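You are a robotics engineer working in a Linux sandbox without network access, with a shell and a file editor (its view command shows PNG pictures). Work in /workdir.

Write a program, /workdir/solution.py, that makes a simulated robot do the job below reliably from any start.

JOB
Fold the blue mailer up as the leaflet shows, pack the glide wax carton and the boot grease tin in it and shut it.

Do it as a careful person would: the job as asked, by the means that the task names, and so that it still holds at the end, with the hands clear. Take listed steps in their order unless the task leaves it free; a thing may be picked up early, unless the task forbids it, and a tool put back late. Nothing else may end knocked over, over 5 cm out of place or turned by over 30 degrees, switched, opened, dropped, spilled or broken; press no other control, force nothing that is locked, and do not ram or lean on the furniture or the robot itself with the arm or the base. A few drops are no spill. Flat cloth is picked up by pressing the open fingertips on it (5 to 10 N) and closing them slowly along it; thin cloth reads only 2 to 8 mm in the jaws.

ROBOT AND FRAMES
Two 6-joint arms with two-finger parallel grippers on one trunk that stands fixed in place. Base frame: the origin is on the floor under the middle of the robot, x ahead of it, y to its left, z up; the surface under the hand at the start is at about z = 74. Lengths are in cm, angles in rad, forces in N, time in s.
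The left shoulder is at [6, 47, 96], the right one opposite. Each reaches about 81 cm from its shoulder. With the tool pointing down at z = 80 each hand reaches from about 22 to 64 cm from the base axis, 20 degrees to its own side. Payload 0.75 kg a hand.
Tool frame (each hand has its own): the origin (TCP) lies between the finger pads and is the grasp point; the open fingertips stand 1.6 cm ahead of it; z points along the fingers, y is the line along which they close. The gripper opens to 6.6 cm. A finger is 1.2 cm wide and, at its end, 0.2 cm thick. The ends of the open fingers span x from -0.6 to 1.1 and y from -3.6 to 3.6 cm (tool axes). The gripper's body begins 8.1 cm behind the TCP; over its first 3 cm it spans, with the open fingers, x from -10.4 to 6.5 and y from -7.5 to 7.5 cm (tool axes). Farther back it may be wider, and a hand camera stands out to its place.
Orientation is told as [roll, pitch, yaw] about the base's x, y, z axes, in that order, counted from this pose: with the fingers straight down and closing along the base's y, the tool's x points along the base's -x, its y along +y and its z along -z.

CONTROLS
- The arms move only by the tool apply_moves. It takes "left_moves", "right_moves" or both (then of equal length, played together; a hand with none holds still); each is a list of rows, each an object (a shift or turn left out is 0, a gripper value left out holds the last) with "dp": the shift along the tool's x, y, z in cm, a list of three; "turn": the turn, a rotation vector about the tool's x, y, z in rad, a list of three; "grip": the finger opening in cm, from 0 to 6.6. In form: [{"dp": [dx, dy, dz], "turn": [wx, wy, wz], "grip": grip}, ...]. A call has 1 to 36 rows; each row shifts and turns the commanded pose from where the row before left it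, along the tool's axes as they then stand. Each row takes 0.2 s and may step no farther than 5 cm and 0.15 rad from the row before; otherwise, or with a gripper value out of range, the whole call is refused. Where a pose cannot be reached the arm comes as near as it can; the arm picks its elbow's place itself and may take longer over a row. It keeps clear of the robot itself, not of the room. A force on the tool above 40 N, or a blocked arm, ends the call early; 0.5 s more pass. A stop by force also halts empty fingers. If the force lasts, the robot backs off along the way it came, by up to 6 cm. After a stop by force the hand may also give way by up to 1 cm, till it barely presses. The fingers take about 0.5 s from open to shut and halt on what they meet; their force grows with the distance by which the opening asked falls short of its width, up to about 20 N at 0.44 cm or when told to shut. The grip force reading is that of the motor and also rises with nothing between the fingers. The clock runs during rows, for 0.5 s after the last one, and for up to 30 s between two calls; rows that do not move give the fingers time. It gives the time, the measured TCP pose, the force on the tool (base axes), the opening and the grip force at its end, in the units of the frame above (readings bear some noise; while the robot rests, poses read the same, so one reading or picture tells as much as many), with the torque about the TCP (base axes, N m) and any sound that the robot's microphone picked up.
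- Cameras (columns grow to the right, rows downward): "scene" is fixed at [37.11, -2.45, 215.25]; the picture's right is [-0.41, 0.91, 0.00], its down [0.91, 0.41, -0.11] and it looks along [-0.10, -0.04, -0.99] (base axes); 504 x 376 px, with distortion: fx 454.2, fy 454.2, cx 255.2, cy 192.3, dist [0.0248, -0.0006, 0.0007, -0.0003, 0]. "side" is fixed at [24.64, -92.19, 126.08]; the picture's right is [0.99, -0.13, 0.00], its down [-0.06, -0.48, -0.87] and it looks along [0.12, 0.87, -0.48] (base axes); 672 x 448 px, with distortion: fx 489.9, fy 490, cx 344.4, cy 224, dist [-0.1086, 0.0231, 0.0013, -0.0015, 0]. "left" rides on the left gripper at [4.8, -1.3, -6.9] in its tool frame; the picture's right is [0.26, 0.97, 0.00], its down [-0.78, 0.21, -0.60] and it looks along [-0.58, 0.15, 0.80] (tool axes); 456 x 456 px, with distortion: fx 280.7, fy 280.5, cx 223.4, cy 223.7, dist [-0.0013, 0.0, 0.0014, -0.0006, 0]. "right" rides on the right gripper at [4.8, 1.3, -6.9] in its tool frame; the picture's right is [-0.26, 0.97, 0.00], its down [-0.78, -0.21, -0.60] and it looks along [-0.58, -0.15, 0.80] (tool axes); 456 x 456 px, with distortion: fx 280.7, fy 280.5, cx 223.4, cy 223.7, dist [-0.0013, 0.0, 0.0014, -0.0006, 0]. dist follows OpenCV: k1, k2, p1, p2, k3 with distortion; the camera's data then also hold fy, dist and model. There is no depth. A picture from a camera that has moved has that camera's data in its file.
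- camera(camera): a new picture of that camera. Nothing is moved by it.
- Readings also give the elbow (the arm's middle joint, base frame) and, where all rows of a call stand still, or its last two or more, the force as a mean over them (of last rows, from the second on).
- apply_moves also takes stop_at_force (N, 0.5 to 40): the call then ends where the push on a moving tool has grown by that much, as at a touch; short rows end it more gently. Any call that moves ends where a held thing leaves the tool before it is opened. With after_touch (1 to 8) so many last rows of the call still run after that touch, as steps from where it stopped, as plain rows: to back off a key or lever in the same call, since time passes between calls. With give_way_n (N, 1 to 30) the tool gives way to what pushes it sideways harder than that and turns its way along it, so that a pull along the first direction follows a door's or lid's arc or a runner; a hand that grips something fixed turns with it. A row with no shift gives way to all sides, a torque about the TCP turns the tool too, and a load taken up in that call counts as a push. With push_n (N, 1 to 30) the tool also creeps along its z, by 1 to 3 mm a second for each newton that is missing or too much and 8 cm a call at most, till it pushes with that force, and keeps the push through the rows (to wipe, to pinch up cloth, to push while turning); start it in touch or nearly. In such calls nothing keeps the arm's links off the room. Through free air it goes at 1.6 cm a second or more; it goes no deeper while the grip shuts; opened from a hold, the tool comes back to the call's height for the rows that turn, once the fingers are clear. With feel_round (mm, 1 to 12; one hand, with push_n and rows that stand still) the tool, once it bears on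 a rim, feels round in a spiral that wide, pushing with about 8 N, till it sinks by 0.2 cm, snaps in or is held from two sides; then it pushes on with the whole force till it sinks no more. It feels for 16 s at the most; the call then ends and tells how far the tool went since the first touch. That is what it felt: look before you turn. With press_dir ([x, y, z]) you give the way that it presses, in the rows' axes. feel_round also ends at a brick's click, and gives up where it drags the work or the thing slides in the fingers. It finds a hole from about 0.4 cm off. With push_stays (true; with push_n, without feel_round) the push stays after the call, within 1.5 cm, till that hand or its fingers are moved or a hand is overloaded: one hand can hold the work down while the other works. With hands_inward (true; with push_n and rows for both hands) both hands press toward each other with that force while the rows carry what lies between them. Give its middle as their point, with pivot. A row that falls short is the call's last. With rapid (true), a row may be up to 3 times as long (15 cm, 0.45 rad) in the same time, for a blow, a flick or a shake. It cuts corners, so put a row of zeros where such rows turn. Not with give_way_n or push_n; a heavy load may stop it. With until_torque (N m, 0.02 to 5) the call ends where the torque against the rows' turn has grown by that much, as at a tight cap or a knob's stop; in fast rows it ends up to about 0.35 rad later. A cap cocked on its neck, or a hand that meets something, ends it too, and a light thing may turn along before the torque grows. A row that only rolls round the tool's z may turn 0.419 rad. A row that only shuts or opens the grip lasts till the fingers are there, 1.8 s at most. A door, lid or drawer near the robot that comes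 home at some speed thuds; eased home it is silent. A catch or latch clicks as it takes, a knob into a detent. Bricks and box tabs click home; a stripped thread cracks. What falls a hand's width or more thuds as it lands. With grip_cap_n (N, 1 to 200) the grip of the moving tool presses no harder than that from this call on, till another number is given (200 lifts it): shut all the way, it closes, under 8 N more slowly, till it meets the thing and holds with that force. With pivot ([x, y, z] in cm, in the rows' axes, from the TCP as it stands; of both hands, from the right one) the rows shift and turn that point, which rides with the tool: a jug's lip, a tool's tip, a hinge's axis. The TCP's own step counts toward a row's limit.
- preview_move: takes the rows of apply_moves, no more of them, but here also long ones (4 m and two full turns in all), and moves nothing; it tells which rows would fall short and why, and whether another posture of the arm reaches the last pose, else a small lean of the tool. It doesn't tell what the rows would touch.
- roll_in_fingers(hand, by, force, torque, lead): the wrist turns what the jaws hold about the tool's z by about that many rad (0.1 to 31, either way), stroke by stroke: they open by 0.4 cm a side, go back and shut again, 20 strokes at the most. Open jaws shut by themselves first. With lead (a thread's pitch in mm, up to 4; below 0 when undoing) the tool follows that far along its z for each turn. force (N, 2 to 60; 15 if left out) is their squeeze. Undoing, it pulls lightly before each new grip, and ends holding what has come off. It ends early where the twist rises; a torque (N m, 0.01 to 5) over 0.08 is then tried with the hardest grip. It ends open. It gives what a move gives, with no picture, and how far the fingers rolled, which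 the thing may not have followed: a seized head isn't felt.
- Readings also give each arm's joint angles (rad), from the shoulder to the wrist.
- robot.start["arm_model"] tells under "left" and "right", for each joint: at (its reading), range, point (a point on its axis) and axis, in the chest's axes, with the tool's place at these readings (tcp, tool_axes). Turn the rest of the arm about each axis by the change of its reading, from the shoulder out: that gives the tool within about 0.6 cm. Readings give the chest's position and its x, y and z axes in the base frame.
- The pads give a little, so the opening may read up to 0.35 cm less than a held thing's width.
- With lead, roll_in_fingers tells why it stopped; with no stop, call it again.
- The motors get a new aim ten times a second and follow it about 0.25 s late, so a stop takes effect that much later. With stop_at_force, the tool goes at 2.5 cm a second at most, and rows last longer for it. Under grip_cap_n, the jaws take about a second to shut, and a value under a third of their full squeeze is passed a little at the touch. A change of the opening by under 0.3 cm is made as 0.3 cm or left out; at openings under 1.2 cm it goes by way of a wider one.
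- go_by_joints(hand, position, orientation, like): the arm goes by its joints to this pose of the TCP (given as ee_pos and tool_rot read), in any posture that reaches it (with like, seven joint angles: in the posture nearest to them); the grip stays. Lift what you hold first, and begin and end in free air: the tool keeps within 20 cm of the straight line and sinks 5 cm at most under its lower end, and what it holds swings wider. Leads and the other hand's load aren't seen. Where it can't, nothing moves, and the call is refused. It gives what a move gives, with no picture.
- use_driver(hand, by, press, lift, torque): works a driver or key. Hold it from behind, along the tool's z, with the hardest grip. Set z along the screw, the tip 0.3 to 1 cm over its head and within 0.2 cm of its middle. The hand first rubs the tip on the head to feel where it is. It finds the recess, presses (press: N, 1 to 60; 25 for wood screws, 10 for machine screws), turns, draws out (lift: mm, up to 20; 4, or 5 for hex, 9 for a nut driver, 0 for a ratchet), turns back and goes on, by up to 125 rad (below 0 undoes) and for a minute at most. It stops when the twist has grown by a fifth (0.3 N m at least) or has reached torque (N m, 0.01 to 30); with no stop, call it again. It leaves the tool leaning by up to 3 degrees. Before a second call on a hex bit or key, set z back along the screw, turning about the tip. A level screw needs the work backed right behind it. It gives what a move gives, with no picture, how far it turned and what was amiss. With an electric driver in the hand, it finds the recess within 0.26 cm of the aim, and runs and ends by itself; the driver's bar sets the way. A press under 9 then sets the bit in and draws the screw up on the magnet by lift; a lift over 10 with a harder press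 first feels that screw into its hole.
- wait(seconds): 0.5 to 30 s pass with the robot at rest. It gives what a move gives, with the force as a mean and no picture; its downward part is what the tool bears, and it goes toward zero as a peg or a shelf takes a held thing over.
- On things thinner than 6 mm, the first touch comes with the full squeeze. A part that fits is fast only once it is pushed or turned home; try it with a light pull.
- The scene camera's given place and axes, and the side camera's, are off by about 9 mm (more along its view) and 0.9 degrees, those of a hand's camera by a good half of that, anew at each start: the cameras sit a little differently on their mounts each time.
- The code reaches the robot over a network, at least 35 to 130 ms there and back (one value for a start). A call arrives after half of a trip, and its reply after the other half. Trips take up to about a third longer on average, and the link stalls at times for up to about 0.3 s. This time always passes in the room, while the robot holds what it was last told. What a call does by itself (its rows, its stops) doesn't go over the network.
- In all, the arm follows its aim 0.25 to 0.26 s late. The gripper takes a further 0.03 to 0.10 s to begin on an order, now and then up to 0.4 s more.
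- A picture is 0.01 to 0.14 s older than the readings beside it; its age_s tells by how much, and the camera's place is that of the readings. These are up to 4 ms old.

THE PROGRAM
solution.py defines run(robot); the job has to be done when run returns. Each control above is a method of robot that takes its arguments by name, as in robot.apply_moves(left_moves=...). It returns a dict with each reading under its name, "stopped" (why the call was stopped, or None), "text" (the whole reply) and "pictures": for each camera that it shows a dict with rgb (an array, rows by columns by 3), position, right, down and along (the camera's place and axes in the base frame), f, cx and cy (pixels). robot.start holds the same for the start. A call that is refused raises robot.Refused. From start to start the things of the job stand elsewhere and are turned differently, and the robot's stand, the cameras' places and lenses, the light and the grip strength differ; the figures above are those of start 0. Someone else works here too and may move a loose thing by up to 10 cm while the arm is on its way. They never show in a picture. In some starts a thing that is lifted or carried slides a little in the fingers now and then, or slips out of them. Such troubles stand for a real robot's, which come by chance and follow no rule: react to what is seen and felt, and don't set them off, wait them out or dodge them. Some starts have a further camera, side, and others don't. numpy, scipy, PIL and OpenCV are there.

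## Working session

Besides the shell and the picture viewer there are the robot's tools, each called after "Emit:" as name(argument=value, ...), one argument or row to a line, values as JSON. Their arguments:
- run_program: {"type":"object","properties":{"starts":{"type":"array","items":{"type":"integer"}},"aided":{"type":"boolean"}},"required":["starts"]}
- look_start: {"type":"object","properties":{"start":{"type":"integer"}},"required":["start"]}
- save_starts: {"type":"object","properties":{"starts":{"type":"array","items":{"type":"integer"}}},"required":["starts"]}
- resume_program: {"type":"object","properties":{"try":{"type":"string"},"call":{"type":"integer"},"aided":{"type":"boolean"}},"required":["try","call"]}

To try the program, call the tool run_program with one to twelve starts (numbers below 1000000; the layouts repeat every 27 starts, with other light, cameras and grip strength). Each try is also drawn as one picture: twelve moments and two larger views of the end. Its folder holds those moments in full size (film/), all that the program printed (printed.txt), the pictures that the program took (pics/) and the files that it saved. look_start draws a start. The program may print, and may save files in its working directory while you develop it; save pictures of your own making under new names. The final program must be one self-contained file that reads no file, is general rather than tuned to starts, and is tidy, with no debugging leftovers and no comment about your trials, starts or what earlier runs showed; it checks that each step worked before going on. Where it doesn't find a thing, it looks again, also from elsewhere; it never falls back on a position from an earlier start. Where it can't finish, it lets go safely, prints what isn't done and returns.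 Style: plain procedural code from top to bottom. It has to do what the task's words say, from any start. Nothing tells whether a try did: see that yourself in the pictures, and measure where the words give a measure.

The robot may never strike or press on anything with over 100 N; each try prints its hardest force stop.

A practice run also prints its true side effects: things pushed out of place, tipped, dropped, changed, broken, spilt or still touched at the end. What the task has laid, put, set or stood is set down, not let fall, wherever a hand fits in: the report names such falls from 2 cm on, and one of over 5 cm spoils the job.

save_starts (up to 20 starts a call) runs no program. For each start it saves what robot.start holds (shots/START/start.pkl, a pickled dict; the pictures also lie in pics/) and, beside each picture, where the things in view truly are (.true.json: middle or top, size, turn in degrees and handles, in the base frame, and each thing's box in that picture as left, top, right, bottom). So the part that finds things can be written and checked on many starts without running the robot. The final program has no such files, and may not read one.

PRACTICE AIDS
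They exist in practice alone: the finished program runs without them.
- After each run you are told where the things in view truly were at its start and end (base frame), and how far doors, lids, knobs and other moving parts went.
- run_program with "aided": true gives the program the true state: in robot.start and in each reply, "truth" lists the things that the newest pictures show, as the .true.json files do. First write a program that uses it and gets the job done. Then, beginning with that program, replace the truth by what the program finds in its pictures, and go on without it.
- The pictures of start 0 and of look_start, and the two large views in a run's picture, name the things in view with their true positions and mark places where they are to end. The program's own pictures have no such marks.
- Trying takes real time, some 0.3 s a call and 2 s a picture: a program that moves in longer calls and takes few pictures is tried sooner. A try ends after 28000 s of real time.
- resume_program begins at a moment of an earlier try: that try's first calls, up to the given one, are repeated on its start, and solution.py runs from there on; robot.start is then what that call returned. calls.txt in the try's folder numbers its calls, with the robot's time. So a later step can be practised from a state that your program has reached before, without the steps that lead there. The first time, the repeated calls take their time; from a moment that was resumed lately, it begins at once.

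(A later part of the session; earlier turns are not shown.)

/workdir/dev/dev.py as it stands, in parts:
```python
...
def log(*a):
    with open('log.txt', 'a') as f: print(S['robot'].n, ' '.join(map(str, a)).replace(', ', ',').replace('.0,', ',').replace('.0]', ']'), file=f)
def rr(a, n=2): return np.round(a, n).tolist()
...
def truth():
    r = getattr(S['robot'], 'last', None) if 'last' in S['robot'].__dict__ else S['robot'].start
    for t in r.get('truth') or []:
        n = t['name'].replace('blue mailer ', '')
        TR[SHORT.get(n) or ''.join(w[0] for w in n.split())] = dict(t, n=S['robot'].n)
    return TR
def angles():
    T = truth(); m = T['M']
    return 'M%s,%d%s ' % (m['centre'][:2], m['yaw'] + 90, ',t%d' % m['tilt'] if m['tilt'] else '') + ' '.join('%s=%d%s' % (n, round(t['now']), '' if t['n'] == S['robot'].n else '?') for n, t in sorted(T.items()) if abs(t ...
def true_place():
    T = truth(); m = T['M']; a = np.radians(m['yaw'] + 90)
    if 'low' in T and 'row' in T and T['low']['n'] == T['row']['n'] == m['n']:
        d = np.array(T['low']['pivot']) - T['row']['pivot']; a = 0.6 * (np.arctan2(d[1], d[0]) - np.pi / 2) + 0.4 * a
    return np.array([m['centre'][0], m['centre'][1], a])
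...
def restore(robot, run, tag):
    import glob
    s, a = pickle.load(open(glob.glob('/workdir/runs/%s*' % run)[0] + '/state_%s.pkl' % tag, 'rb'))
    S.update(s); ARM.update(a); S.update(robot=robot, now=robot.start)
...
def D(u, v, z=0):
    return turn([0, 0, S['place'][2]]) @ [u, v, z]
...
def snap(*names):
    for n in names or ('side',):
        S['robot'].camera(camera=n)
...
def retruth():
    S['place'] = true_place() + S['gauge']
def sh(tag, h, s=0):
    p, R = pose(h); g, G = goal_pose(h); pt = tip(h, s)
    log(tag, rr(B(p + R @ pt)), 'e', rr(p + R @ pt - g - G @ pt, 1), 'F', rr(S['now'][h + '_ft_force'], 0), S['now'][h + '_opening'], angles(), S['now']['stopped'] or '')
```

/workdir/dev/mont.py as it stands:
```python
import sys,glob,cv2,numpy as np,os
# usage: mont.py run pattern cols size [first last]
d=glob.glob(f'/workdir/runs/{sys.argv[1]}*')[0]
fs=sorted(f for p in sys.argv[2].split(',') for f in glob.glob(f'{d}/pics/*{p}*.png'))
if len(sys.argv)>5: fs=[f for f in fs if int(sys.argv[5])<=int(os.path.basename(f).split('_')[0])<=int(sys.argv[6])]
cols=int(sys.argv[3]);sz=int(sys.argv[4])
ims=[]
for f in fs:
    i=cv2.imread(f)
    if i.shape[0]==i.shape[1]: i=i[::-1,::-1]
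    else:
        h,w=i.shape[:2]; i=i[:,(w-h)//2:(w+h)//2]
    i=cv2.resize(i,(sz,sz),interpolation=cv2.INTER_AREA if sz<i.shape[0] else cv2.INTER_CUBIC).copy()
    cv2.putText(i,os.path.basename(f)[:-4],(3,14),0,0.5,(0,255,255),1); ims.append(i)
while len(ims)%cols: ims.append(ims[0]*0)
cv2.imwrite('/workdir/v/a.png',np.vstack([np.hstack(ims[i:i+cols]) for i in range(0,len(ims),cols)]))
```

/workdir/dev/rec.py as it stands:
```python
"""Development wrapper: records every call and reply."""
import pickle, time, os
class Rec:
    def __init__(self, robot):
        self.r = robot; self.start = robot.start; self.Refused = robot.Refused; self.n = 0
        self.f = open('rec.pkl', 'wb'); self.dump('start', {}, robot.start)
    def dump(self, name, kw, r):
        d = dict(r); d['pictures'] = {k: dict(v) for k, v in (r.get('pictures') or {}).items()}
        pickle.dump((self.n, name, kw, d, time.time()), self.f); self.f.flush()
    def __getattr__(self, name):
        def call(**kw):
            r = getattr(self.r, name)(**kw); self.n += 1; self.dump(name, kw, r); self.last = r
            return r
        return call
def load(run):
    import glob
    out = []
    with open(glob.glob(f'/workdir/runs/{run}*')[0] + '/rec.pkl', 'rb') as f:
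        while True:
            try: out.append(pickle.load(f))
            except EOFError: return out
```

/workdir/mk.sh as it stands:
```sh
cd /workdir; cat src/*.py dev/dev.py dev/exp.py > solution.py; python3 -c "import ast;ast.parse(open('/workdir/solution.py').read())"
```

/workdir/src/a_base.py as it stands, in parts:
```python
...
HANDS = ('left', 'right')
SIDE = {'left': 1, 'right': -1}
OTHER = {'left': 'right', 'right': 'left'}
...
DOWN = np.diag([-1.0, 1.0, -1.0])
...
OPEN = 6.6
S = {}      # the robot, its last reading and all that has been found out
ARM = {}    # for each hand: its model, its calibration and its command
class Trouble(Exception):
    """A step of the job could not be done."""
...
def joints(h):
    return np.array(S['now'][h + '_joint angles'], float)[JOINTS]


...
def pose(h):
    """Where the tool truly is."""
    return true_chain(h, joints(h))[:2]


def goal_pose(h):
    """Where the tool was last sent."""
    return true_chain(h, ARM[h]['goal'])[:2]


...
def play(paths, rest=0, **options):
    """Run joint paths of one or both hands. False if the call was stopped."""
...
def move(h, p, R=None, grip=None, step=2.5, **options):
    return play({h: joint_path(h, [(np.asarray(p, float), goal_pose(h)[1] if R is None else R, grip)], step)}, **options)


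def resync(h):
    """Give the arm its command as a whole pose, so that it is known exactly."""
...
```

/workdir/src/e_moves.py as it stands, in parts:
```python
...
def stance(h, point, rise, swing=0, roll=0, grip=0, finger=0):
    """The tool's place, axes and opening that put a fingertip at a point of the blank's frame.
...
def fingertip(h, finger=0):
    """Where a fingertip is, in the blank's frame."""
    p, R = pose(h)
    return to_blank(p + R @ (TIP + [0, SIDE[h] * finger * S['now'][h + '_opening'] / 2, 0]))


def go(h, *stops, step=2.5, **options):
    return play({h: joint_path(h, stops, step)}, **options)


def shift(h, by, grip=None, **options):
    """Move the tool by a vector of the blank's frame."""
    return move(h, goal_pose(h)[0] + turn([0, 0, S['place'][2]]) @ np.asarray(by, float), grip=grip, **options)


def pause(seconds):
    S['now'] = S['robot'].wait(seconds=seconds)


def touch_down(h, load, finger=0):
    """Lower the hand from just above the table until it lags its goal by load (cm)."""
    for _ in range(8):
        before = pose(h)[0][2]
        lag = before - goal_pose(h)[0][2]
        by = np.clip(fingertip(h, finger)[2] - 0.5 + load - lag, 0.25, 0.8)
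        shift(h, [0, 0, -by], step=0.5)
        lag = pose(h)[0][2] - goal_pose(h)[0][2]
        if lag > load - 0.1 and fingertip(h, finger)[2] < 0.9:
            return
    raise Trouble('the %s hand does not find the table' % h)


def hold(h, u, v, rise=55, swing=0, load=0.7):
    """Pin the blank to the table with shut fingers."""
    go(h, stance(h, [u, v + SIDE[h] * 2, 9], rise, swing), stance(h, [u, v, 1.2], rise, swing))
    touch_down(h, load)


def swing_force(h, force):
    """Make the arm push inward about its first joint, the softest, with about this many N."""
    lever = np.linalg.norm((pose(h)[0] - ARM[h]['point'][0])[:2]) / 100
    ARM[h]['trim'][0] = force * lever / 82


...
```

Emit:
resume_program(
  try="runs/010_start13",
  call=34,
  aided=true,
)

```text
start 13: the program ran to its end; ended at 203 s after 105 calls; force stops 0; side effects: none; picture: runs/022_start13/film.png
truly, at the start (base frame, cm): blue mailer middle [36.8, 0.3, 74.1], turned -91.0 degrees; glide wax carton middle [48.6, 25.7, 74.9], turned -35.0 degrees; blue mailer inside top [37.2, 0.2, 74.3], turned -91.0 degrees; boot grease tin middle [44.0, -35.3, 74.9], turned -97.0 degrees; blue mailer right wall top middle [36.5, -15.7, 74.1], turned to 0.0 degrees (shut 90.0, open 0.0); blue mailer right outer wall middle [36.6, -12.2, 74.1], turned to -0.0 degrees (shut 90.0, open 0.0); blue mailer right inner wall middle [36.5, -19.2, 74.1], turned to 0.0 degrees (shut 90.0, open 0.0); blue mailer right back ear middle [45.3, -11.4, 74.1], turned to 0.0 degrees (shut 90.0, open 0.0); blue mailer right front ear middle [27.9, -11.1, 74.1], turned to -0.0 degrees (shut 90.0, open 0.0); blue mailer left outer wall middle [37.0, 12.7, 74.1], turned to -0.0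 degrees (shut 90.0, open 0.0); blue mailer left front ear middle [28.3, 11.9, 74.1], turned to -0.0 degrees (shut 90.0, open 0.0); blue mailer right lid wing middle [54.1, -10.6, 74.1], turned to 0.0 degrees (shut 90.0, open 0.0); blue mailer left wall top middle [37.1, 16.2, 74.1], turned to 0.0 degrees (shut 90.0, open 0.0); blue mailer back wall middle [45.6, 0.1, 74.1], turned to -0.0 degrees (shut 90.0, open 0.0); blue mailer left inner wall middle [37.2, 19.7, 74.1], turned to 0.0 degrees (shut 90.0, open 0.0); blue mailer front wall middle [28.0, 0.4, 74.1], turned to 0.0 degrees (shut 90.0, open 0.0)
truly, at the end (base frame, cm): blue mailer middle [37.7, -0.1, 74.2], turned -91.0 degrees; glide wax carton middle [48.6, 25.7, 74.9], turned -35.0 degrees; blue mailer inside top [38.1, -0.2, 74.3], turned -91.0 degrees; boot grease tin middle [44.0, -35.3, 74.9], turned -97.0 degrees; blue mailer left inner wall middle [38.0, 19.3, 74.2], turned to 0.7 degrees (shut 90.0, open 0.0); blue mailer left wall top middle [37.9, 15.8, 74.2], turned to 0.5 degrees (shut 90.0, open 0.0); blue mailer left outer wall middle [37.9, 12.4, 74.2], turned to 0.0 degrees (shut 90.0, open 0.0); blue mailer right inner wall middle [37.4, -19.6, 74.2], turned to 0.1 degrees (shut 90.0, open 0.0); blue mailer left back ear middle [46.5, 11.2, 74.2], turned to 0.2 degrees (shut 90.0, open 0.0); blue mailer right wall top middle [37.4, -16.1, 74.2], turned to -0.1 degrees (shut 90.0, open 0.0); blue mailer left front ear middle [29.2, 11.5, 74.2], turned to 0.0 degrees (shut 90.0, open 0.0); blue mailer right outer wall middle [37.5, -12.6, 74.2], turned to 0.0 degrees (shut 90.0, open 0.0); blue mailer right front ear middle [28.8, -11.5, 74.2], turned to 0.0 degrees (shut 90.0,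 open 0.0); blue mailer right back ear middle [46.1, -11.8, 74.2], turned to 0.1 degrees (shut 90.0, open 0.0); blue mailer left lid wing middle [55.3, 10.1, 74.2], turned to 0.0 degrees (shut 90.0, open 0.0); blue mailer back wall middle [46.5, -0.3, 74.2], turned to -0.0 degrees (shut 90.0, open 0.0)
truly, parts that move: blue mailer right wall top turns from 90 (shut) to 0 (open) degrees: 0 at the start, -0.1 to 12.8 on the way, -0.1 at the end; blue mailer right outer wall turns from 90 (shut) to 0 (open) degrees: -0 at the start, -0 to 5.1 on the way, 0 at the end; blue mailer right inner wall turns from 90 (shut) to 0 (open) degrees: 0 at the start, 0 to 12.6 on the way, 0.1 at the end; blue mailer right back ear turns from 90 (shut) to 0 (open) degrees: 0 at the start, 0 to 8.4 on the way, 0.1 at the end; blue mailer right front ear turns from 90 (shut) to 0 (open) degrees: -0 at the start, -0 to -0 on the way, 0 at the end; blue mailer left outer wall turns from 90 (shut) to 0 (open) degrees: -0 at the start, -0 to 2.4 on the way, 0 at the end; blue mailer left front ear turns from 90 (shut) to 0 (open) degrees: -0 at the start, -0 to -0 on the way, 0 at the end; blue mailer right lid wing turns from 90 (shut) to 0 (open) degrees: 0 at the start, 0 to 0.2 on the way, 0 at the end
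```

```bash
cd /workdir; cut -c1-130 runs/022*/log.txt | sed 's/ 6.6 M/ M/'
```

```text
8 hold [1.43,2.48,0.47] e [0.4,-0.5,0.7] F [-7,8,12] 0.0 M[37,0],-1  
8 --- right 8.0
13 push [8.26,-14.7,0.14] e [0.2,0.3,0.1] F [-3,-10,11] M[37,-0.1],-1  
14 ease [7.71,-14.29,0.15] e [-0.3,0.7,-0.1] F [8,-0,-6] M[37,-0.1],-1  
15 up [7.42,-14.24,0.91] e [-0,-0,-0.3] F [6,-4,-7] M[37,0],-1 rbe=8 
16 up [5.45,-11.95,1.95] e [-2,2,-0.2] F [0,2,-8] M[37.1,-0.1],-1  
17 up [5.76,-11.75,2.72] e [-1.7,1.8,-0.3] F [2,1,-7] M[37.1,-0.1],-1  
18 off 0 [7.54,-16.54,2.81] e [0.1,-0.5,-0.2] F [12,6,-6] M[37.1,-0.1],-1  
19 --- right -8.0
23 push [-8.22,-14.18,0.44] e [-0.2,0.8,0.2] F [-2,-7,4] M[37.1,-0.1],-1  
24 ease [-8.9,-13.68,0.81] e [-0.9,1.3,0.3] F [4,5,-8] M[37.1,-0.1],-1  
25 up [-10.35,-12.65,1.72] e [-1.1,1.4,0.3] F [3,5,-9] M[37.1,-0.1],-1  
26 up [-10.45,-12.87,2.54] e [-1.2,0.9,0.1] F [0,1,-8] M[37.1,-0.1],-1  
27 up [-10.52,-12.46,3.5] e [-1.2,0.9,0.3] F [1,1,-7] M[37.1,-0.1],-1  
28 off 0 [-9.36,-16.01,3.44] e [-0.1,-0.2,0.2] F [6,7,-6] M[37.1,-0.1],-1  
29 --- right 18.7
35 push [18.87,-14.4,-0.02] e [0.1,-0.1,0.2] F [6,-7,11] M[37.1,-0.1],-1  
36 ease [17.99,-13.08,0.08] e [-0.7,1.3,0.1] F [6,-1,-4] M[37.1,-0.1],0  
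37 up [15.73,-10.35,0.52] e [-2,2.6,-0.5] F [8,4,-8] M[37.3,0.1],5  
38 up [15.58,-10.08,1.45] e [-2.2,2.6,-0.5] F [10,6,-8] M[37.3,0.1],5  
39 up [15.49,-9.67,2.32] e [-2.3,2.6,-0.5] F [8,4,-7] M[37.3,0.1],5  
40 off 0 [17.95,-15.15,2.18] e [0.1,-0.4,-0.6] F [18,9,-6] M[37.3,0.1],5  
41 --- right 0
46 push [0.18,-23.02,0.16] e [0.1,0.2,0.2] F [-1,-10,6] M[37.3,0],5  
47 ease [-0.35,-22.45,0.27] e [-0.4,0.8,0.1] F [8,1,-9] M[37.3,0.1],5  
48 up [-0.84,-22.07,1.48] e [-0.4,0.2,0] F [4,-4,-6] M[37.3,0.4],3 riw=3 row=3 rwt=3 
49 up [-0.7,-21.79,2.74] e [-0.2,0.2,0] F [1,-5,-6] M[37.3,0.4],3 riw=7 row=4 rwt=8 
50 up [-0.8,-21.2,4.07] e [-0.3,0.4,0.2] F [6,-3,-4] M[37.3,0.4],3 riw=13 row=5 rwt=13 
51 off 1 [-0.83,-24.09,3.94] e [-0.3,0,0.1] F [8,3,-6] M[37.3,0.4],3  
59 hold [1.33,-2.95,0.46] e [0.3,0.1,0.7] F [-6,-6,10] 0.0 M[37.3,0.7],3  
59 --- left 8.0
65 push [8.28,14.88,0.18] e [0.3,-0.1,0.4] F [-11,17,17] M[37.4,0.7],3  
66 ease [7.78,14.17,0.23] e [-0.2,-0.8,0.3] F [5,2,-4] M[37.3,0.7],3  
67 up [7.54,14.24,0.79] e [0.1,0,-0.2] F [10,1,-8] M[37.3,0.7],3 lbe=7 
68 up [5.66,12.08,1.75] e [-1.6,-2,-0.2] F [1,-1,-6] M[37.4,0.7],3  
69 up [5.81,11.83,2.56] e [-1.5,-1.8,-0.2] F [-0,-0,-6] M[37.4,0.7],3  
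70 off 0 [7.44,16.07,2.45] e [0,0,-0.3] F [11,-7,-6] M[37.4,0.7],3  
71 --- left -8.0
75 push [-8.13,14.13,0.49] e [-0.1,-0.9,0.2] F [2,1,2] M[37.4,0.7],4  
76 ease [-8.93,13.59,0.91] e [-0.9,-1.5,0.4] F [3,-4,-7] M[37.4,0.7],4  
77 up [-10.43,12.89,1.75] e [-1,-1.2,0.3] F [1,-3,-7] M[37.4,0.7],4  
78 up [-10.52,12.76,2.57] e [-1.1,-1.1,0.1] F [1,1,-8] M[37.4,0.7],4  
79 up [-10.47,12.46,3.42] e [-1.1,-1,0.2] F [0,1,-8] M[37.4,0.7],4  
80 off 0 [-9.15,15.66,3.3] e [0.2,-0.2,0.1] F [6,-7,-5] M[37.4,0.7],4  
81 --- left 18.7
86 push [18.42,13.45,0.07] e [-0.2,-0.9,0.1] F [-11,11,8] M[37.4,0.7],3  
87 ease [17.88,13.02,0.06] e [-0.8,-1.4,-0.2] F [8,-2,-5] M[37.4,0.7],2  
88 up [15.63,10.24,0.92] e [-1.8,-2.7,-0.3] F [5,-3,-7] M[37.7,0.6],-2  
89 up [15.56,9.99,1.71] e [-1.9,-2.7,-0.5] F [0,0,-5] M[37.7,0.6],-2  
90 up [15.75,9.54,2.76] e [-1.7,-2.7,-0.3] F [-1,2,-6] M[37.7,0.6],-2  
91 off 0 [17.68,14.87,2.49] e [0,0.3,-0.6] F [17,-9,-6] M[37.7,0.6],-2  
92 --- left 0
97 push [0.48,23.15,0.18] e [0.4,-0.1,0.2] F [-5,10,9] M[37.7,0.6],-2  
98 ease [0.03,22.48,0.28] e [-0,-0.8,0.1] F [5,1,-8] M[37.7,0.6],-2  
99 up [-0.27,21.99,1.52] e [0.1,-0.5,0.1] F [4,4,-6] M[37.7,0.2],-1 liw=3 low=2 lwt=3 
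100 up [-0.85,20.8,2.96] e [-0.5,-1.4,0.3] F [0,-0,-8] M[37.8,-0.1],-1  
101 up [-0.8,20.42,4.1] e [-0.4,-1.4,0.2] F [1,-1,-7] M[37.8,-0.1],-1  
102 off 0 [-0.13,24.14,3.9] e [0.3,-0.2,0] F [7,-4,-7] M[37.8,-0.1],-1  
```

```bash
cd /workdir; python3 - <<'EOF'
s=open('src/e_moves.py').read()
i=s.index('def touch_down'); j=s.index('def hold')
s=s[:i]+'''def touch_down(h, load, finger=0):
    """Lower the hand from just above the table until it stops, and then by load (cm) more."""
    lag = pose(h)[0][2] - goal_pose(h)[0][2]
    for _ in range(8):
        before = fingertip(h, finger)[2]
        by = np.clip(before - 0.55, 0.25, 0.8)
        shift(h, [0, 0, -by], step=0.25)
        sunk = before - fingertip(h, finger)[2]
        if sunk < 0.4 * by and before < 0.9:
            more = load - (pose(h)[0][2] - goal_pose(h)[0][2] - lag)
            if more > 0.1:
                shift(h, [0, 0, -more], step=0.25)
            return
        if sunk > 0.8 * by:
            lag = pose(h)[0][2] - goal_pose(h)[0][2]
    raise Trouble('the %s hand does not find the table' % h)


'''+s[j:]
open('src/e_moves.py','w').write(s)
EOF
cat > dev/exp.py <<'EOF'
def trial(h, u, v, length, angle, force, rise, grip=OPEN, name='rbe', roll=0):
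    s = SIDE[h]; snap('scene'); retruth()
    go(h, stance(h, [u, s * (v + 1.5), 4], rise, 0, roll, grip, 1), stance(h, [u, s * (v + 0.7), 1.0], rise, 0, roll, grip, 1))
    touch_down(h, 0.2, 1); z0 = fingertip(h, 1)[2]
    swing_force(h, force)
    play({h: [(ARM[h]['goal'], grip)]})
    shift(h, [0, 0, pose(h)[0][2] - goal_pose(h)[0][2] - 0.05], step=0.04)
    ARM[h]['goal'][0] = joints(h)[0]
    p, R = goal_pose(h); t0 = fingertip(h, 1); out = []
    log('TRIAL', force, rise, grip, roll, 'z0 %.2f' % z0, 'at', rr(t0), angles())
    for a in np.radians(np.r_[2:14:2, 15:angle:4]):
        go(h, (p + D(0, -s * length * (1 - np.cos(a)), length * np.sin(a)), R, grip), step=0.1)
        t = fingertip(h, 1); now = np.radians(truth()[name]['now'])
        out.append('%.0f:%+.2f,%+.2f,%+.2f' % (np.degrees(now), t[0] - t0[0], -s * (t[1] - t0[1]) - length * (1 - np.cos(now)), t[2] - z0 - length * np.sin(now)))
        if abs(joints(h)[0] - ARM[h]['goal'][0]) > 0.6 * ARM[h]['trim'][0]: break
    log(' '.join(out))
    swing_force(h, 0)
    shift(h, [0, s * 3, 0.5])
    if truth()[name]['now'] > 1:
        go(h, stance(h, [u, s * 16, 6], 60), stance(h, [u, s * 13, 6], 60), stance(h, [u, s * 13, 0.3], 60)); pause(5); shift(h, [0, 0, 4]); log('flattened', angles())
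def run(robot):
    robot = Rec(robot); restore(robot, '010', 'cal'); snap('scene')
    S['gauge'] = S['place'] - true_place(); S['gauge'][2] = 0
    for h in HANDS: resync(h)
    h = 'right'
    move(h, [36, -25, 90], DOWN); snap(h)
    hold('left', 7, 3); sh('hold', 'left')
    for force, rise, grip in ((8, 68, OPEN), (8, 85, OPEN), (8, 55, OPEN), (8, 45, OPEN), (4, 68, OPEN), (8, 60, 0)):
        trial(h, 8.4, 14.2, 5.2, 24, force, rise, grip)
EOF
sh mk.sh; python3 dev/fake.py 010 34
```

```text
dry run ok
```

Emit:
resume_program(
  try="runs/010_start13",
  call=34,
  aided=true,
)

```text
start 13: the program ran to its end; ended at 190 s after 117 calls; force stops 0; side effects: coach mailer back is still touched; picture: runs/023_start13/film.png
truly, at the start (base frame, cm): blue mailer middle [36.8, 0.3, 74.1], turned -91.0 degrees; glide wax carton middle [48.6, 25.7, 74.9], turned -35.0 degrees; blue mailer inside top [37.2, 0.2, 74.3], turned -91.0 degrees; boot grease tin middle [44.0, -35.3, 74.9], turned -97.0 degrees; blue mailer right wall top middle [36.5, -15.7, 74.1], turned to 0.0 degrees (shut 90.0, open 0.0); blue mailer right outer wall middle [36.6, -12.2, 74.1], turned to -0.0 degrees (shut 90.0, open 0.0); blue mailer right inner wall middle [36.5, -19.2, 74.1], turned to 0.0 degrees (shut 90.0, open 0.0); blue mailer right back ear middle [45.3, -11.4, 74.1], turned to 0.0 degrees (shut 90.0, open 0.0); blue mailer right front ear middle [27.9, -11.1, 74.1], turned to -0.0 degrees (shut 90.0, open 0.0); blue mailer left outer wall middle [37.0, 12.7, 74.1], turned to -0.0 degrees (shut 90.0, open 0.0); blue mailer left front ear middle [28.3, 11.9, 74.1], turned to -0.0 degrees (shut 90.0, open 0.0); blue mailer right lid wing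 middle [54.1, -10.6, 74.1], turned to 0.0 degrees (shut 90.0, open 0.0); blue mailer left wall top middle [37.1, 16.2, 74.1], turned to 0.0 degrees (shut 90.0, open 0.0); blue mailer back wall middle [45.6, 0.1, 74.1], turned to -0.0 degrees (shut 90.0, open 0.0); blue mailer left inner wall middle [37.2, 19.7, 74.1], turned to 0.0 degrees (shut 90.0, open 0.0); blue mailer front wall middle [28.0, 0.4, 74.1], turned to 0.0 degrees (shut 90.0, open 0.0)
truly, at the end (base frame, cm): blue mailer middle [36.7, 1.2, 74.2], turned -99.0 degrees; glide wax carton middle [48.6, 25.7, 74.9], turned -35.0 degrees; blue mailer inside top [37.1, 1.1, 74.3], turned -99.0 degrees; boot grease tin middle [44.0, -35.3, 74.9], turned -97.0 degrees; blue mailer back wall middle [45.4, -0.2, 74.1], turned to -0.0 degrees (shut 90.0, open 0.0); blue mailer right back ear middle [43.5, -11.5, 74.4], turned to 6.4 degrees (shut 90.0, open 0.0); blue mailer left back ear middle [47.1, 11.2, 74.2], turned to 0.0 degrees (shut 90.0, open 0.0); blue mailer right lid wing middle [52.4, -11.9, 74.2], turned to 0.0 degrees (shut 90.0, open 0.0); blue mailer lid middle [54.0, -1.5, 74.1], turned to 0.0 degrees (shut 90.0, open 0.0); blue mailer right outer wall middle [34.8, -11.2, 74.2], turned to 0.3 degrees (shut 90.0, open 0.0); blue mailer right wall top middle [34.2, -14.6, 74.2], turned to -0.0 degrees (shut 90.0, open 0.0); blue mailer left outer wall middle [38.7, 13.5, 74.2], turned to 0.0 degrees (shut 90.0, open 0.0); blue mailer right inner wall middle [33.7, -18.0, 74.2], turned to -0.0 degrees (shut 90.0, open 0.0); blue mailer left lid wing middle [55.6, 8.9, 74.2], turned to 0.0 degrees (shut 90.0, open 0.0); blue mailer left wall top middle [39.2, 17.0, 74.2], turned to -0.0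 degrees (shut 90.0, open 0.0); blue mailer front wall middle [28.1, 2.6, 74.2], turned to -0.0 degrees (shut 90.0, open 0.0)
truly, parts that move: blue mailer right wall top turns from 90 (shut) to 0 (open) degrees: 0 at the start, 0 to 0 on the way, -0 at the end; blue mailer right outer wall turns from 90 (shut) to 0 (open) degrees: -0 at the start, -0 to 1.7 on the way, 0.3 at the end; blue mailer right inner wall turns from 90 (shut) to 0 (open) degrees: 0 at the start, 0 to 0 on the way, -0 at the end; blue mailer right back ear turns from 90 (shut) to 0 (open) degrees: 0 at the start, 0 to 29.6 on the way, 6.4 at the end; blue mailer right front ear turns from 90 (shut) to 0 (open) degrees: -0 at the start, -0 to -0 on the way, 0 at the end; blue mailer left outer wall turns from 90 (shut) to 0 (open) degrees: -0 at the start, -0 to -0 on the way, 0 at the end; blue mailer left front ear turns from 90 (shut) to 0 (open) degrees: -0 at the start, -0 to -0 on the way, 0 at the end; blue mailer right lid wing turns from 90 (shut) to 0 (open) degrees: 0 at the start, 0 to 0 on the way, 0 at the end
```

```bash
cd /workdir; cut -c1-230 runs/023*/log.txt | sed 's/ 6.6 M/ M/'
```

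```text
10 hold [7.28,2.7,0.37] e [0.2,-0.3,0.6] F [-8,9,11] 0.0 M[36.9,0.1],-1  
18 TRIAL 8 68 6.6 0 z0 0.13 at [8.44,-14.36,0.17] M[37,0],-1 
27 0:-0.27,-0.04,-0.01 0:-0.41,-0.00,+0.00 2:-0.41,-0.03,-0.04 4:-0.42,-0.06,+0.01 5:-0.46,-0.01,+0.06 6:-0.48,-0.03,+0.03 9:-0.51,+0.03,+0.07 13:-0.56,-0.03,+0.01 0:-2.24,+2.21,+1.78
36 TRIAL 8 85 6.6 0 z0 0.04 at [8.16,-14.28,0.07] M[37,0],-1 
45 0:-0.11,+0.00,+0.02 1:-0.15,+0.01,+0.09 1:-0.28,+0.03,+0.06 4:-0.28,+0.02,+0.07 6:-0.32,-0.02,+0.02 8:-0.34,+0.09,+0.04 11:-0.30,+0.04,+0.08 13:-0.48,-0.01,-0.01 17:-0.41,-0.00,+0.06
49 flattened M[37,0.2],-2 rbe=2
56 TRIAL 8 55 6.6 0 z0 0.16 at [7.65,-13.56,0.17] M[37,0.2],-3 rbe=12
57 24:-1.25,+0.70,-1.88
61 flattened M[36.9,0.2],-3 rbe=5
68 TRIAL 8 45 6.6 0 z0 0.15 at [7.38,-13.2,0.25] M[37,0.2],-3 rbe=12
71 18:-1.05,+0.56,-1.54 19:-1.27,+0.50,-1.60 20:-1.49,+0.50,-1.59
75 flattened M[36.7,0.4],-5 rbe=5
82 TRIAL 4 68 6.6 0 z0 0.17 at [7.88,-14.12,0.23] M[36.7,0.4],-6 rbe=6
91 7:-0.11,-0.01,-0.65 9:-0.20,+0.04,-0.68 12:-0.24,+0.08,-0.69 13:-0.37,+0.06,-0.77 15:-0.31,+0.02,-0.78 18:-0.44,+0.09,-0.74 21:-0.51,+0.10,-0.72 24:-0.61,-0.02,-0.83 28:-0.63,+0.03,-0.77
95 flattened M[36.7,0.4],-6 rbe=7
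104 TRIAL 8 60 0 0 z0 0.09 at [7.88,-14.1,0.09] M[36.7,0.6],-6 rbe=7
113 7:-0.33,-0.02,-0.62 10:-0.53,+0.01,-0.64 11:-0.63,+0.03,-0.62 12:-0.70,-0.03,-0.68 13:-0.82,-0.02,-0.67 16:-0.90,-0.03,-0.66 20:-0.86,+0.06,-0.60 25:-0.79,+0.11,-0.61 30:-0.77,+0.06,-0.65
117 flattened M[36.7,1.2],-9 rbe=6
```

```bash
cd /workdir; cat > dev/exp.py <<'EOF'
def trial(h, u, v, length, angle, force, rise, name, grip=OPEN, roll=0):
    s = SIDE[h]; snap('scene'); retruth(); name = h[0] + name
    go(h, stance(h, [u, s * (v + 1.5), 5], rise, 0, roll, grip, 1), stance(h, [u, s * (v + 0.6), 1.0], rise, 0, roll, grip, 1))
    touch_down(h, 0.2, 1); z0 = fingertip(h, 1)[2]
    swing_force(h, force)
    play({h: [(ARM[h]['goal'], grip)]})
    shift(h, [0, 0, pose(h)[0][2] - goal_pose(h)[0][2] - 0.05], step=0.04)
    ARM[h]['goal'][0] = joints(h)[0]
    p, R = goal_pose(h); t0 = fingertip(h, 1); out = []
    log('TRIAL', name, force, rise, grip, roll, 'z0 %.2f' % z0, 'at', rr(t0), angles())
    for a in np.radians(np.linspace(0, angle, 6)[1:]):
        go(h, (p + D(0, -s * length * (1 - np.cos(a)), length * np.sin(a)), R, grip), step=0.12)
        t = fingertip(h, 1); now = np.radians(truth()[name]['now'])
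        out.append('%.0f:%+.2f,%+.2f,%+.2f' % (np.degrees(now), t[0] - t0[0], -s * (t[1] - t0[1]) - length * (1 - np.cos(now)), t[2] - z0 - length * np.sin(now)))
        if abs(joints(h)[0] - ARM[h]['goal'][0]) > 0.6 * ARM[h]['trim'][0]: break
    log(' '.join(out))
    swing_force(h, 0)
    shift(h, [0, s * 3, 0.5]); log(angles()); shift(h, [0, 0, 4])
def run(robot):
    robot = Rec(robot); restore(robot, '010', 'cal'); snap('scene')
    S['gauge'] = S['place'] - true_place(); S['gauge'][2] = 0
    for h in HANDS: resync(h)
    for h, force in (('right', 7), ('left', 5)):
        s = SIDE[h]; o = OTHER[h]
        move(h, [36, s * 25, 90], DOWN); snap(h)
        for u, v, L, ang, name in ((8.4, 14.2, 5.2, 36, 'be'), (-8.0, 14.2, 5.2, 36, 'fe'), (18.7, 13.55, 5.35, 36, 'lw'), (0, 22.45, 9, 28, 'iw')):
            hold(o, u * 0.8, -s * 4)
            trial(h, u, v, L, ang, force, 85, name)
            shift(o, [0, 0, 4])
        move(o, [36, -s * 25, 90], DOWN)
EOF
sh mk.sh; python3 dev/fake.py 010 34
```

```text
Traceback (most recent call last):
  File "/workdir/dev/fake.py", line 35, in <module>
    G['run'](Fake(r))
    ~~~~~~~~^^^^^^^^^
  File "/workdir/solution.py", line 621, in run
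    trial(h, u, v, L, ang, force, 85, name)
    ~~~~~^^^^^^^^^^^^^^^^^^^^^^^^^^^^^^^^^^
  File "/workdir/solution.py", line 596, in trial
    go(h, stance(h, [u, s * (v + 1.5), 5], rise, 0, roll, grip, 1), stance(h, [u, s * (v + 0.6), 1.0], rise, 0, roll, grip, 1))
    ~~^^^^^^^^^^^^^^^^^^^^^^^^^^^^^^^^^^^^^^^^^^^^^^^^^^^^^^^^^^^^^^^^^^^^^^^^^^^^^^^^^^^^^^^^^^^^^^^^^^^^^^^^^^^^^^^^^^^^^^^^^
  File "/workdir/solution.py", line 470, in go
    return play({h: joint_path(h, stops, step)}, **options)
                    ~~~~~~~~~~^^^^^^^^^^^^^^^^
  File "/workdir/solution.py", line 148, in joint_path
    raise Trouble('the %s hand cannot reach %s' % (h, np.round(p1, 1)) + str(np.round(q, 2)))
Trouble: the right hand cannot reach [ 55.4 -11.5  76.9][0.58 1.16 0.53 0.16 1.35 0.64]
```

Emit:
resume_program(
  try="runs/010_start13",
  call=34,
  aided=true,
)

```text
start 13: the program ran to its end; ended at 238 s after 151 calls; force stops 0; side effects: none; picture: runs/024_start13/film.png
truly, at the start (base frame, cm): blue mailer middle [36.8, 0.3, 74.1], turned -91.0 degrees; glide wax carton middle [48.6, 25.7, 74.9], turned -35.0 degrees; blue mailer inside top [37.2, 0.2, 74.3], turned -91.0 degrees; boot grease tin middle [44.0, -35.3, 74.9], turned -97.0 degrees; blue mailer right wall top middle [36.5, -15.7, 74.1], turned to 0.0 degrees (shut 90.0, open 0.0); blue mailer right outer wall middle [36.6, -12.2, 74.1], turned to -0.0 degrees (shut 90.0, open 0.0); blue mailer right inner wall middle [36.5, -19.2, 74.1], turned to 0.0 degrees (shut 90.0, open 0.0); blue mailer right back ear middle [45.3, -11.4, 74.1], turned to 0.0 degrees (shut 90.0, open 0.0); blue mailer right front ear middle [27.9, -11.1, 74.1], turned to -0.0 degrees (shut 90.0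, open 0.0); blue mailer left outer wall middle [37.0, 12.7, 74.1], turned to -0.0 degrees (shut 90.0, open 0.0); blue mailer left front ear middle [28.3, 11.9, 74.1], turned to -0.0 degrees (shut 90.0, open 0.0); blue mailer right lid wing middle [54.1, -10.6, 74.1], turned to 0.0 degrees (shut 90.0, open 0.0); blue mailer left wall top middle [37.1, 16.2, 74.1], turned to 0.0 degrees (shut 90.0, open 0.0); blue mailer back wall middle [45.6, 0.1, 74.1], turned to -0.0 degrees (shut 90.0, open 0.0); blue mailer left inner wall middle [37.2, 19.7, 74.1], turned to 0.0 degrees (shut 90.0, open 0.0); blue mailer front wall middle [28.0, 0.4, 74.1], turned to 0.0 degrees (shut 90.0, open 0.0)
truly, at the end (base frame, cm): blue mailer middle [35.6, 2.7, 74.2], turned -92.0 degrees; glide wax carton middle [48.6, 25.7, 74.9], turned -35.0 degrees; blue mailer inside top [36.0, 2.7, 74.3], turned -92.0 degrees; boot grease tin middle [44.0, -35.3, 74.9], turned -97.0 degrees; blue mailer left inner wall middle [36.3, 22.1, 74.2], turned to 0.0 degrees (shut 90.0, open 0.0); blue mailer left wall top middle [36.1, 18.6, 74.2], turned to -0.0 degrees (shut 90.0, open 0.0); blue mailer left outer wall middle [36.0, 15.2, 74.2], turned to 0.0 degrees (shut 90.0, open 0.0); blue mailer left back ear middle [44.6, 13.8, 74.6], turned to 9.8 degrees (shut 90.0, open 0.0); blue mailer left front ear middle [27.3, 14.5, 74.2], turned to 0.0 degrees (shut 90.0, open 0.0); blue mailer right inner wall middle [34.9, -16.7, 74.2], turned to 0.0 degrees (shut 90.0, open 0.0); blue mailer right wall top middle [35.0, -13.3, 74.2], turned to -0.2 degrees (shut 90.0, open 0.0); blue mailer right outer wall middle [35.1, -9.8, 74.2], turned to 0.1 degrees (shut 90.0, open 0.0); blue mailer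 left lid wing middle [53.4, 12.6, 74.2], turned to 0.0 degrees (shut 90.0, open 0.0); blue mailer right back ear middle [43.8, -9.1, 74.5], turned to 7.9 degrees (shut 90.0, open 0.0); blue mailer front wall middle [26.8, 3.0, 74.2], turned to 0.0 degrees (shut 90.0, open 0.0); blue mailer back wall middle [44.4, 2.4, 74.2], turned to -0.0 degrees (shut 90.0, open 0.0)
truly, parts that move: blue mailer right wall top turns from 90 (shut) to 0 (open) degrees: 0 at the start, -0.2 to 5.7 on the way, -0.2 at the end; blue mailer right outer wall turns from 90 (shut) to 0 (open) degrees: -0 at the start, -0 to 6 on the way, 0.1 at the end; blue mailer right inner wall turns from 90 (shut) to 0 (open) degrees: 0 at the start, 0 to 5.2 on the way, 0 at the end; blue mailer right back ear turns from 90 (shut) to 0 (open) degrees: 0 at the start, 0 to 27.5 on the way, 7.9 at the end; blue mailer right front ear turns from 90 (shut) to 0 (open) degrees: -0 at the start, -0 to 11.5 on the way, 0 at the end; blue mailer left outer wall turns from 90 (shut) to 0 (open) degrees: -0 at the start, -0 to -0 on the way, 0 at the end; blue mailer left front ear turns from 90 (shut) to 0 (open) degrees: -0 at the start, -0 to 8.4 on the way, 0 at the end; blue mailer right lid wing turns from 90 (shut) to 0 (open) degrees: 0 at the start, 0 to 0 on the way, 0 at the end
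```

```bash
cd /workdir; cut -c1-230 runs/024*/log.txt | sed 's/ 6.6 M/ M/'
```

```text
18 TRIAL rbe 7 85 6.6 0 z0 0.22 at [8.53,-14.34,0] M[37,0],-1 
23 2:-0.59,+0.07,-0.16 9:-0.70,+0.03,-0.17 14:-0.72,+0.06,-0.17 22:-0.75,+0.01,-0.22 28:-0.63,+0.03,-0.11
24 M[36.8,0.4],-3 rbe=8
38 TRIAL rfe 7 85 6.6 0 z0 0.13 at [-8.33,-14.25,0.14] M[37,0],-3 rbe=8
41 5:-0.30,+0.04,-0.02 12:-0.41,+0.01,+0.04 0:-1.37,+0.98,+1.92
42 M[36.9,-0.1],-5 rbe=8
55 TRIAL rlw 7 85 6.6 0 z0 -0.03 at [17.77,-12.72,-0.11] M[36.4,0.6],-4 rbe=8
56 0:-2.16,+2.17,+0.04
57 M[35,2.4],-2 rbe=8
71 TRIAL riw 7 85 6.6 0 z0 0.12 at [-0.01,-22.45,0.29] M[35.3,2],-2 rbe=8
75 1:-0.41,+0.15,+0.72 3:-0.44,+0.18,+1.36 5:-0.54,+0.29,+1.82 0:-1.09,+1.18,+3.50
76 M[35.3,2.1],-3 rbe=8
95 TRIAL lbe 5 85 6.6 0 z0 0.15 at [8.35,14.29,0.08] M[35.4,2.4],-3 rbe=8
100 3:-0.26,-0.01,-0.02 9:-0.39,-0.02,-0.07 16:-0.40,+0.05,-0.00 24:-0.35,-0.01,+0.01 31:-0.35,-0.02,-0.03
101 M[35.3,2.1],-2 lbe=10 rbe=8
115 TRIAL lfe 5 85 6.6 0 z0 0.20 at [-7.98,14.44,0.27] M[35.4,2.3],-2 lbe=10 lfe=1 rbe=8
117 8:-0.01,-0.05,-0.02 0:-0.66,+0.70,+1.50
118 M[35.3,2.3],-2 lbe=10 rbe=8
130 TRIAL llw 5 85 6.6 0 z0 0.83 at [17.44,12.14,0.43] M[35.5,2.4],-2 lbe=10 rbe=8
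131 0:-1.44,+2.05,+0.14
132 M[35.5,2.4],-2 lbe=10 rbe=8
146 TRIAL liw 5 85 6.6 0 z0 0.42 at [-0.25,21.87,0.74] M[35.6,2.7],-2 lbe=10 rbe=8
147 0:-0.57,+0.92,+1.25
148 M[35.6,2.8],-2 lbe=10 rbe=8
```

```bash
cd /workdir; ls runs/024*/pics | head -30; ls runs/024*/pics | wc -l; python3 - <<'EOF'
import sys; sys.path.insert(0,'dev')
from rec import load
r=load('024')
for x in r[17:24]+r[37:42]: print(x[0],x[1],list(x[3]['pictures']),x[3]['right_ft_force'],x[3]['right_moment'],x[3]['right_opening'],x[3]['right_gripper_force'])
EOF
```

```text
042_right.json
042_right.png
043_scene.json
043_scene.png
047_right.json
047_right.png
054_scene.json
054_scene.png
079_scene.json
079_scene.png
098_scene.json
098_scene.png
117_scene.json
117_scene.png
137_left.json
137_left.png
144_scene.json
144_scene.png
169_scene.json
169_scene.png
188_scene.json
188_scene.png
203_scene.json
203_scene.png
24
17 apply_moves [] [10.0, 0.7, 9.1] [-0.57, 0.37, 0.1] 6.6 0.6
18 apply_moves [] [11.5, 3.2, -0.7] [-0.23, 0.25, 0.17] 6.6 0.2
19 apply_moves [] [9.1, 1.9, -7.8] [0.09, -0.14, -0.03] 6.6 0.2
20 apply_moves [] [2.4, -4.1, -7.1] [0.11, -0.15, -0.03] 6.6 0.3
21 apply_moves [] [3.6, -3.1, -7.6] [0.13, -0.1, -0.07] 6.6 0.1
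22 apply_moves [] [1.6, -4.9, -5.8] [0.09, -0.11, -0.08] 6.6 0.4
23 apply_moves [] [2.1, -4.3, -6.4] [0.08, -0.11, -0.08] 6.6 0.3
37 apply_moves [] [3.3, -5.8, 13.1] [-0.76, 0.31, 0.03] 6.6 0.1
38 apply_moves [] [7.8, 4.6, -5.9] [-0.16, 0.0, 0.14] 6.6 0.0
39 apply_moves [] [8.1, 2.0, -7.5] [0.1, -0.09, -0.06] 6.6 0.4
40 apply_moves [] [5.1, -1.3, -8.0] [0.11, -0.09, -0.03] 6.6 0.1
41 apply_moves [] [-0.5, 1.1, -8.2] [0.22, -0.14, -0.05] 6.6 0.1
```

```bash
cd /workdir; cat > dev/exp.py <<'EOF'
def trial(h, u, v, length, angle, force, rise, name, grip=OPEN, roll=0, pics=False, n=12):
    s = SIDE[h]; snap('scene'); retruth(); name = h[0] + name
    go(h, stance(h, [u, s * (v + 1.5), 5], rise, 0, roll, grip, 1), stance(h, [u, s * (v + 0.6), 1.0], rise, 0, roll, grip, 1))
    touch_down(h, 0.2, 1); z0 = fingertip(h, 1)[2]
    swing_force(h, force)
    play({h: [(ARM[h]['goal'], grip)]})
    shift(h, [0, 0, pose(h)[0][2] - goal_pose(h)[0][2] - 0.05], step=0.04)
    ARM[h]['goal'][0] = joints(h)[0]
    p, R = goal_pose(h); t0 = fingertip(h, 1); out = []
    log('TRIAL', name, force, rise, grip, roll, 'z0 %.2f' % z0, 'at', rr(t0), angles())
    if pics: snap(h)
    for a in np.radians(np.linspace(0, angle, n + 1)[1:]):
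        go(h, (p + D(0, -s * length * (1 - np.cos(a)), length * np.sin(a)), R, grip), step=0.12)
        t = fingertip(h, 1); now = np.radians(truth()[name]['now'])
        out.append('%.0f:%+.1f,%+.2f' % (np.degrees(now), t[0] - t0[0], t[2] - z0 - length * np.sin(now)))
        if pics: snap(h)
        if abs(joints(h)[0] - ARM[h]['goal'][0]) > 0.6 * ARM[h]['trim'][0] or t[2] - z0 - length * np.sin(now) > 0.6: break
    log(' '.join(out))
    swing_force(h, 0)
    shift(h, [0, s * 3, 0.5]); log(angles()); shift(h, [0, 0, 4])
    return truth()[name]['now'] > 1
def run(robot):
    robot = Rec(robot); restore(robot, '010', 'cal'); snap('scene')
    S['gauge'] = S['place'] - true_place(); S['gauge'][2] = 0
    for h in HANDS: resync(h)
    for h, forces in (('right', (7, 3, 12)), ('left', (12, 3, 7))):
        s = SIDE[h]; o = OTHER[h]
        move(h, [36, s * 25, 90], DOWN); snap(h)
        hold(o, -6, -s * 4, load=1.2)
        for force in forces:
            if trial(h, -8.2, 14.2, 5.2, 30, force, 85, 'fe', pics=force == 7 and h == 'right'): break
        shift(o, [0, 0, 4])
        move(o, [36, -s * 25, 90], DOWN)
EOF
sh mk.sh; python3 dev/fake.py 010 34
```

```text
Traceback (most recent call last):
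  File "/workdir/dev/fake.py", line 35, in <module>
    G['run'](Fake(r))
    ~~~~~~~~^^^^^^^^^
  File "/workdir/solution.py", line 624, in run
    if trial(h, -8.2, 14.2, 5.2, 30, force, 85, 'fe', pics=force == 7 and h == 'right'): break
       ~~~~~^^^^^^^^^^^^^^^^^^^^^^^^^^^^^^^^^^^^^^^^^^^^^^^^^^^^^^^^^^^^^^^^^^^^^^^^^^^
  File "/workdir/solution.py", line 607, in trial
    t = fingertip(h, 1); now = np.radians(truth()[name]['now'])
                                          ~~~~~~~^^^^^^
KeyError: 'lfe'
```

Emit:
resume_program(
  try="runs/010_start13",
  call=34,
  aided=true,
)

```text
start 13: the program ran to its end; ended at 118 s after 77 calls; force stops 0; side effects: none; picture: runs/025_start13/film.png
truly, at the start (base frame, cm): blue mailer middle [36.8, 0.3, 74.1], turned -91.0 degrees; glide wax carton middle [48.6, 25.7, 74.9], turned -35.0 degrees; blue mailer inside top [37.2, 0.2, 74.3], turned -91.0 degrees; boot grease tin middle [44.0, -35.3, 74.9], turned -97.0 degrees; blue mailer right wall top middle [36.5, -15.7, 74.1], turned to 0.0 degrees (shut 90.0, open 0.0); blue mailer right outer wall middle [36.6, -12.2, 74.1], turned to -0.0 degrees (shut 90.0, open 0.0); blue mailer right inner wall middle [36.5, -19.2, 74.1], turned to 0.0 degrees (shut 90.0, open 0.0); blue mailer right back ear middle [45.3, -11.4, 74.1], turned to 0.0 degrees (shut 90.0, open 0.0); blue mailer right front ear middle [27.9, -11.1, 74.1], turned to -0.0 degrees (shut 90.0, open 0.0); blue mailer left outer wall middle [37.0, 12.7, 74.1], turned to -0.0 degrees (shut 90.0, open 0.0); blue mailer left front ear middle [28.3, 11.9, 74.1], turned to -0.0 degrees (shut 90.0, open 0.0); blue mailer right lid wing middle [54.1, -10.6, 74.1], turned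 to 0.0 degrees (shut 90.0, open 0.0); blue mailer left wall top middle [37.1, 16.2, 74.1], turned to 0.0 degrees (shut 90.0, open 0.0); blue mailer back wall middle [45.6, 0.1, 74.1], turned to -0.0 degrees (shut 90.0, open 0.0); blue mailer left inner wall middle [37.2, 19.7, 74.1], turned to 0.0 degrees (shut 90.0, open 0.0); blue mailer front wall middle [28.0, 0.4, 74.1], turned to 0.0 degrees (shut 90.0, open 0.0)
truly, at the end (base frame, cm): blue mailer middle [36.9, 0.6, 74.2], turned -85.0 degrees; glide wax carton middle [48.6, 25.7, 74.9], turned -35.0 degrees; blue mailer inside top [37.3, 0.6, 74.3], turned -85.0 degrees; boot grease tin middle [44.0, -35.3, 74.9], turned -97.0 degrees; blue mailer left front ear middle [27.3, 11.4, 74.5], turned to 7.9 degrees (shut 90.0, open 0.0); blue mailer left outer wall middle [35.9, 13.1, 74.2], turned to 0.0 degrees (shut 90.0, open 0.0); blue mailer left wall top middle [35.6, 16.5, 74.2], turned to 0.0 degrees (shut 90.0, open 0.0); blue mailer left inner wall middle [35.3, 20.0, 74.2], turned to -0.0 degrees (shut 90.0, open 0.0); blue mailer front wall middle [28.1, -0.1, 74.2], turned to 0.0 degrees (shut 90.0, open 0.0); blue mailer right inner wall middle [38.4, -18.7, 74.2], turned to -0.0 degrees (shut 90.0, open 0.0); blue mailer left back ear middle [44.6, 12.7, 74.2], turned to 0.0 degrees (shut 90.0, open 0.0); blue mailer right wall top middle [38.1, -15.3, 74.2], turned to -0.0 degrees (shut 90.0, open 0.0); blue mailer right outer wall middle [37.9, -11.9, 74.2], turned to 0.0 degrees (shut 90.0, open 0.0); blue mailer right front ear middle [29.1, -11.5, 74.2], turned to 1.2 degrees (shut 90.0, open 0.0); blue mailer back wall middle [45.7, 1.3, 74.2], turned to -0.0 degrees (shut 90.0, open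 0.0); blue mailer right back ear middle [46.4, -10.2, 74.2], turned to 0.0 degrees (shut 90.0, open 0.0)
truly, parts that move: blue mailer right wall top turns from 90 (shut) to 0 (open) degrees: 0 at the start, 0 to 0 on the way, -0 at the end; blue mailer right outer wall turns from 90 (shut) to 0 (open) degrees: -0 at the start, -0 to -0 on the way, 0 at the end; blue mailer right inner wall turns from 90 (shut) to 0 (open) degrees: 0 at the start, 0 to 0 on the way, -0 at the end; blue mailer right back ear turns from 90 (shut) to 0 (open) degrees: 0 at the start, 0 to 0 on the way, 0 at the end; blue mailer right front ear turns from 90 (shut) to 0 (open) degrees: -0 at the start, -0 to 9.2 on the way, 1.2 at the end; blue mailer left outer wall turns from 90 (shut) to 0 (open) degrees: -0 at the start, -0 to -0 on the way, 0 at the end; blue mailer left front ear turns from 90 (shut) to 0 (open) degrees: -0 at the start, -0 to 26.3 on the way, 7.9 at the end; blue mailer right lid wing turns from 90 (shut) to 0 (open) degrees: 0 at the start, 0 to 0 on the way, 0 at the end
```

```bash
cd /workdir; cut -c1-230 runs/025*/log.txt | sed 's/ 6.6 M/ M/'; python3 dev/mont.py 025 right 4 300; ls runs/025*/pics | grep right.png
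```

```text
18 TRIAL rfe 7 85 6.6 0 z0 0.10 at [-8.26,-14.26,0.23] M[37.1,-0.2],-1 
31 3:-0.2,+0.05 5:-0.2,+0.10 6:-0.2,+0.06 9:-0.3,+0.19 9:-0.5,+0.19 0:-1.3,+1.39
32 M[37.1,-0.3],-1 
41 TRIAL rfe 3 85 6.6 0 z0 0.13 at [-8.35,-14.33,0.2] M[37.1,-0.3],-1 rfe=1
43 3:-0,+0.01 1:-0.3,+0.33
44 M[37.1,-0.3],-1 rfe=1
61 TRIAL lfe 12 85 6.6 0 z0 0.15 at [-8.99,14.32,0.2] M[37.1,0.6],1 rfe=1
73 0:-0.6,-0.02 2:-0.7,+0.03 4:-0.8,-0.01 6:-0.9,+0.00 9:-0.9,+0.03 11:-0.8,-0.01 14:-0.9,-0.04 17:-0.9,+0.00 18:-0.9,+0.00 20:-0.9,-0.00 24:-0.9,-0.02 26:-0.9,+0.04
74 M[37,0.8],4 lfe=8 rfe=1
042_right.png
047_right.png
063_right.png
065_right.png
067_right.png
070_right.png
072_right.png
074_right.png
076_right.png
```

```bash
cd /workdir; python3 - <<'EOF'
import cv2,glob,numpy as np
fs=sorted(glob.glob('runs/025*/pics/*right.png'))[2:]
im=[cv2.imread(f) for f in fs]
a=cv2.resize(im[0],(400,400))
crops=[cv2.resize(i[100:220,40:160],(400,400),interpolation=cv2.INTER_CUBIC) for i in im]
cv2.imwrite('v/a.png',np.vstack([np.hstack([a]+crops[:3]),np.hstack(crops[3:7])]))
EOF
```

```text
(no output)
```

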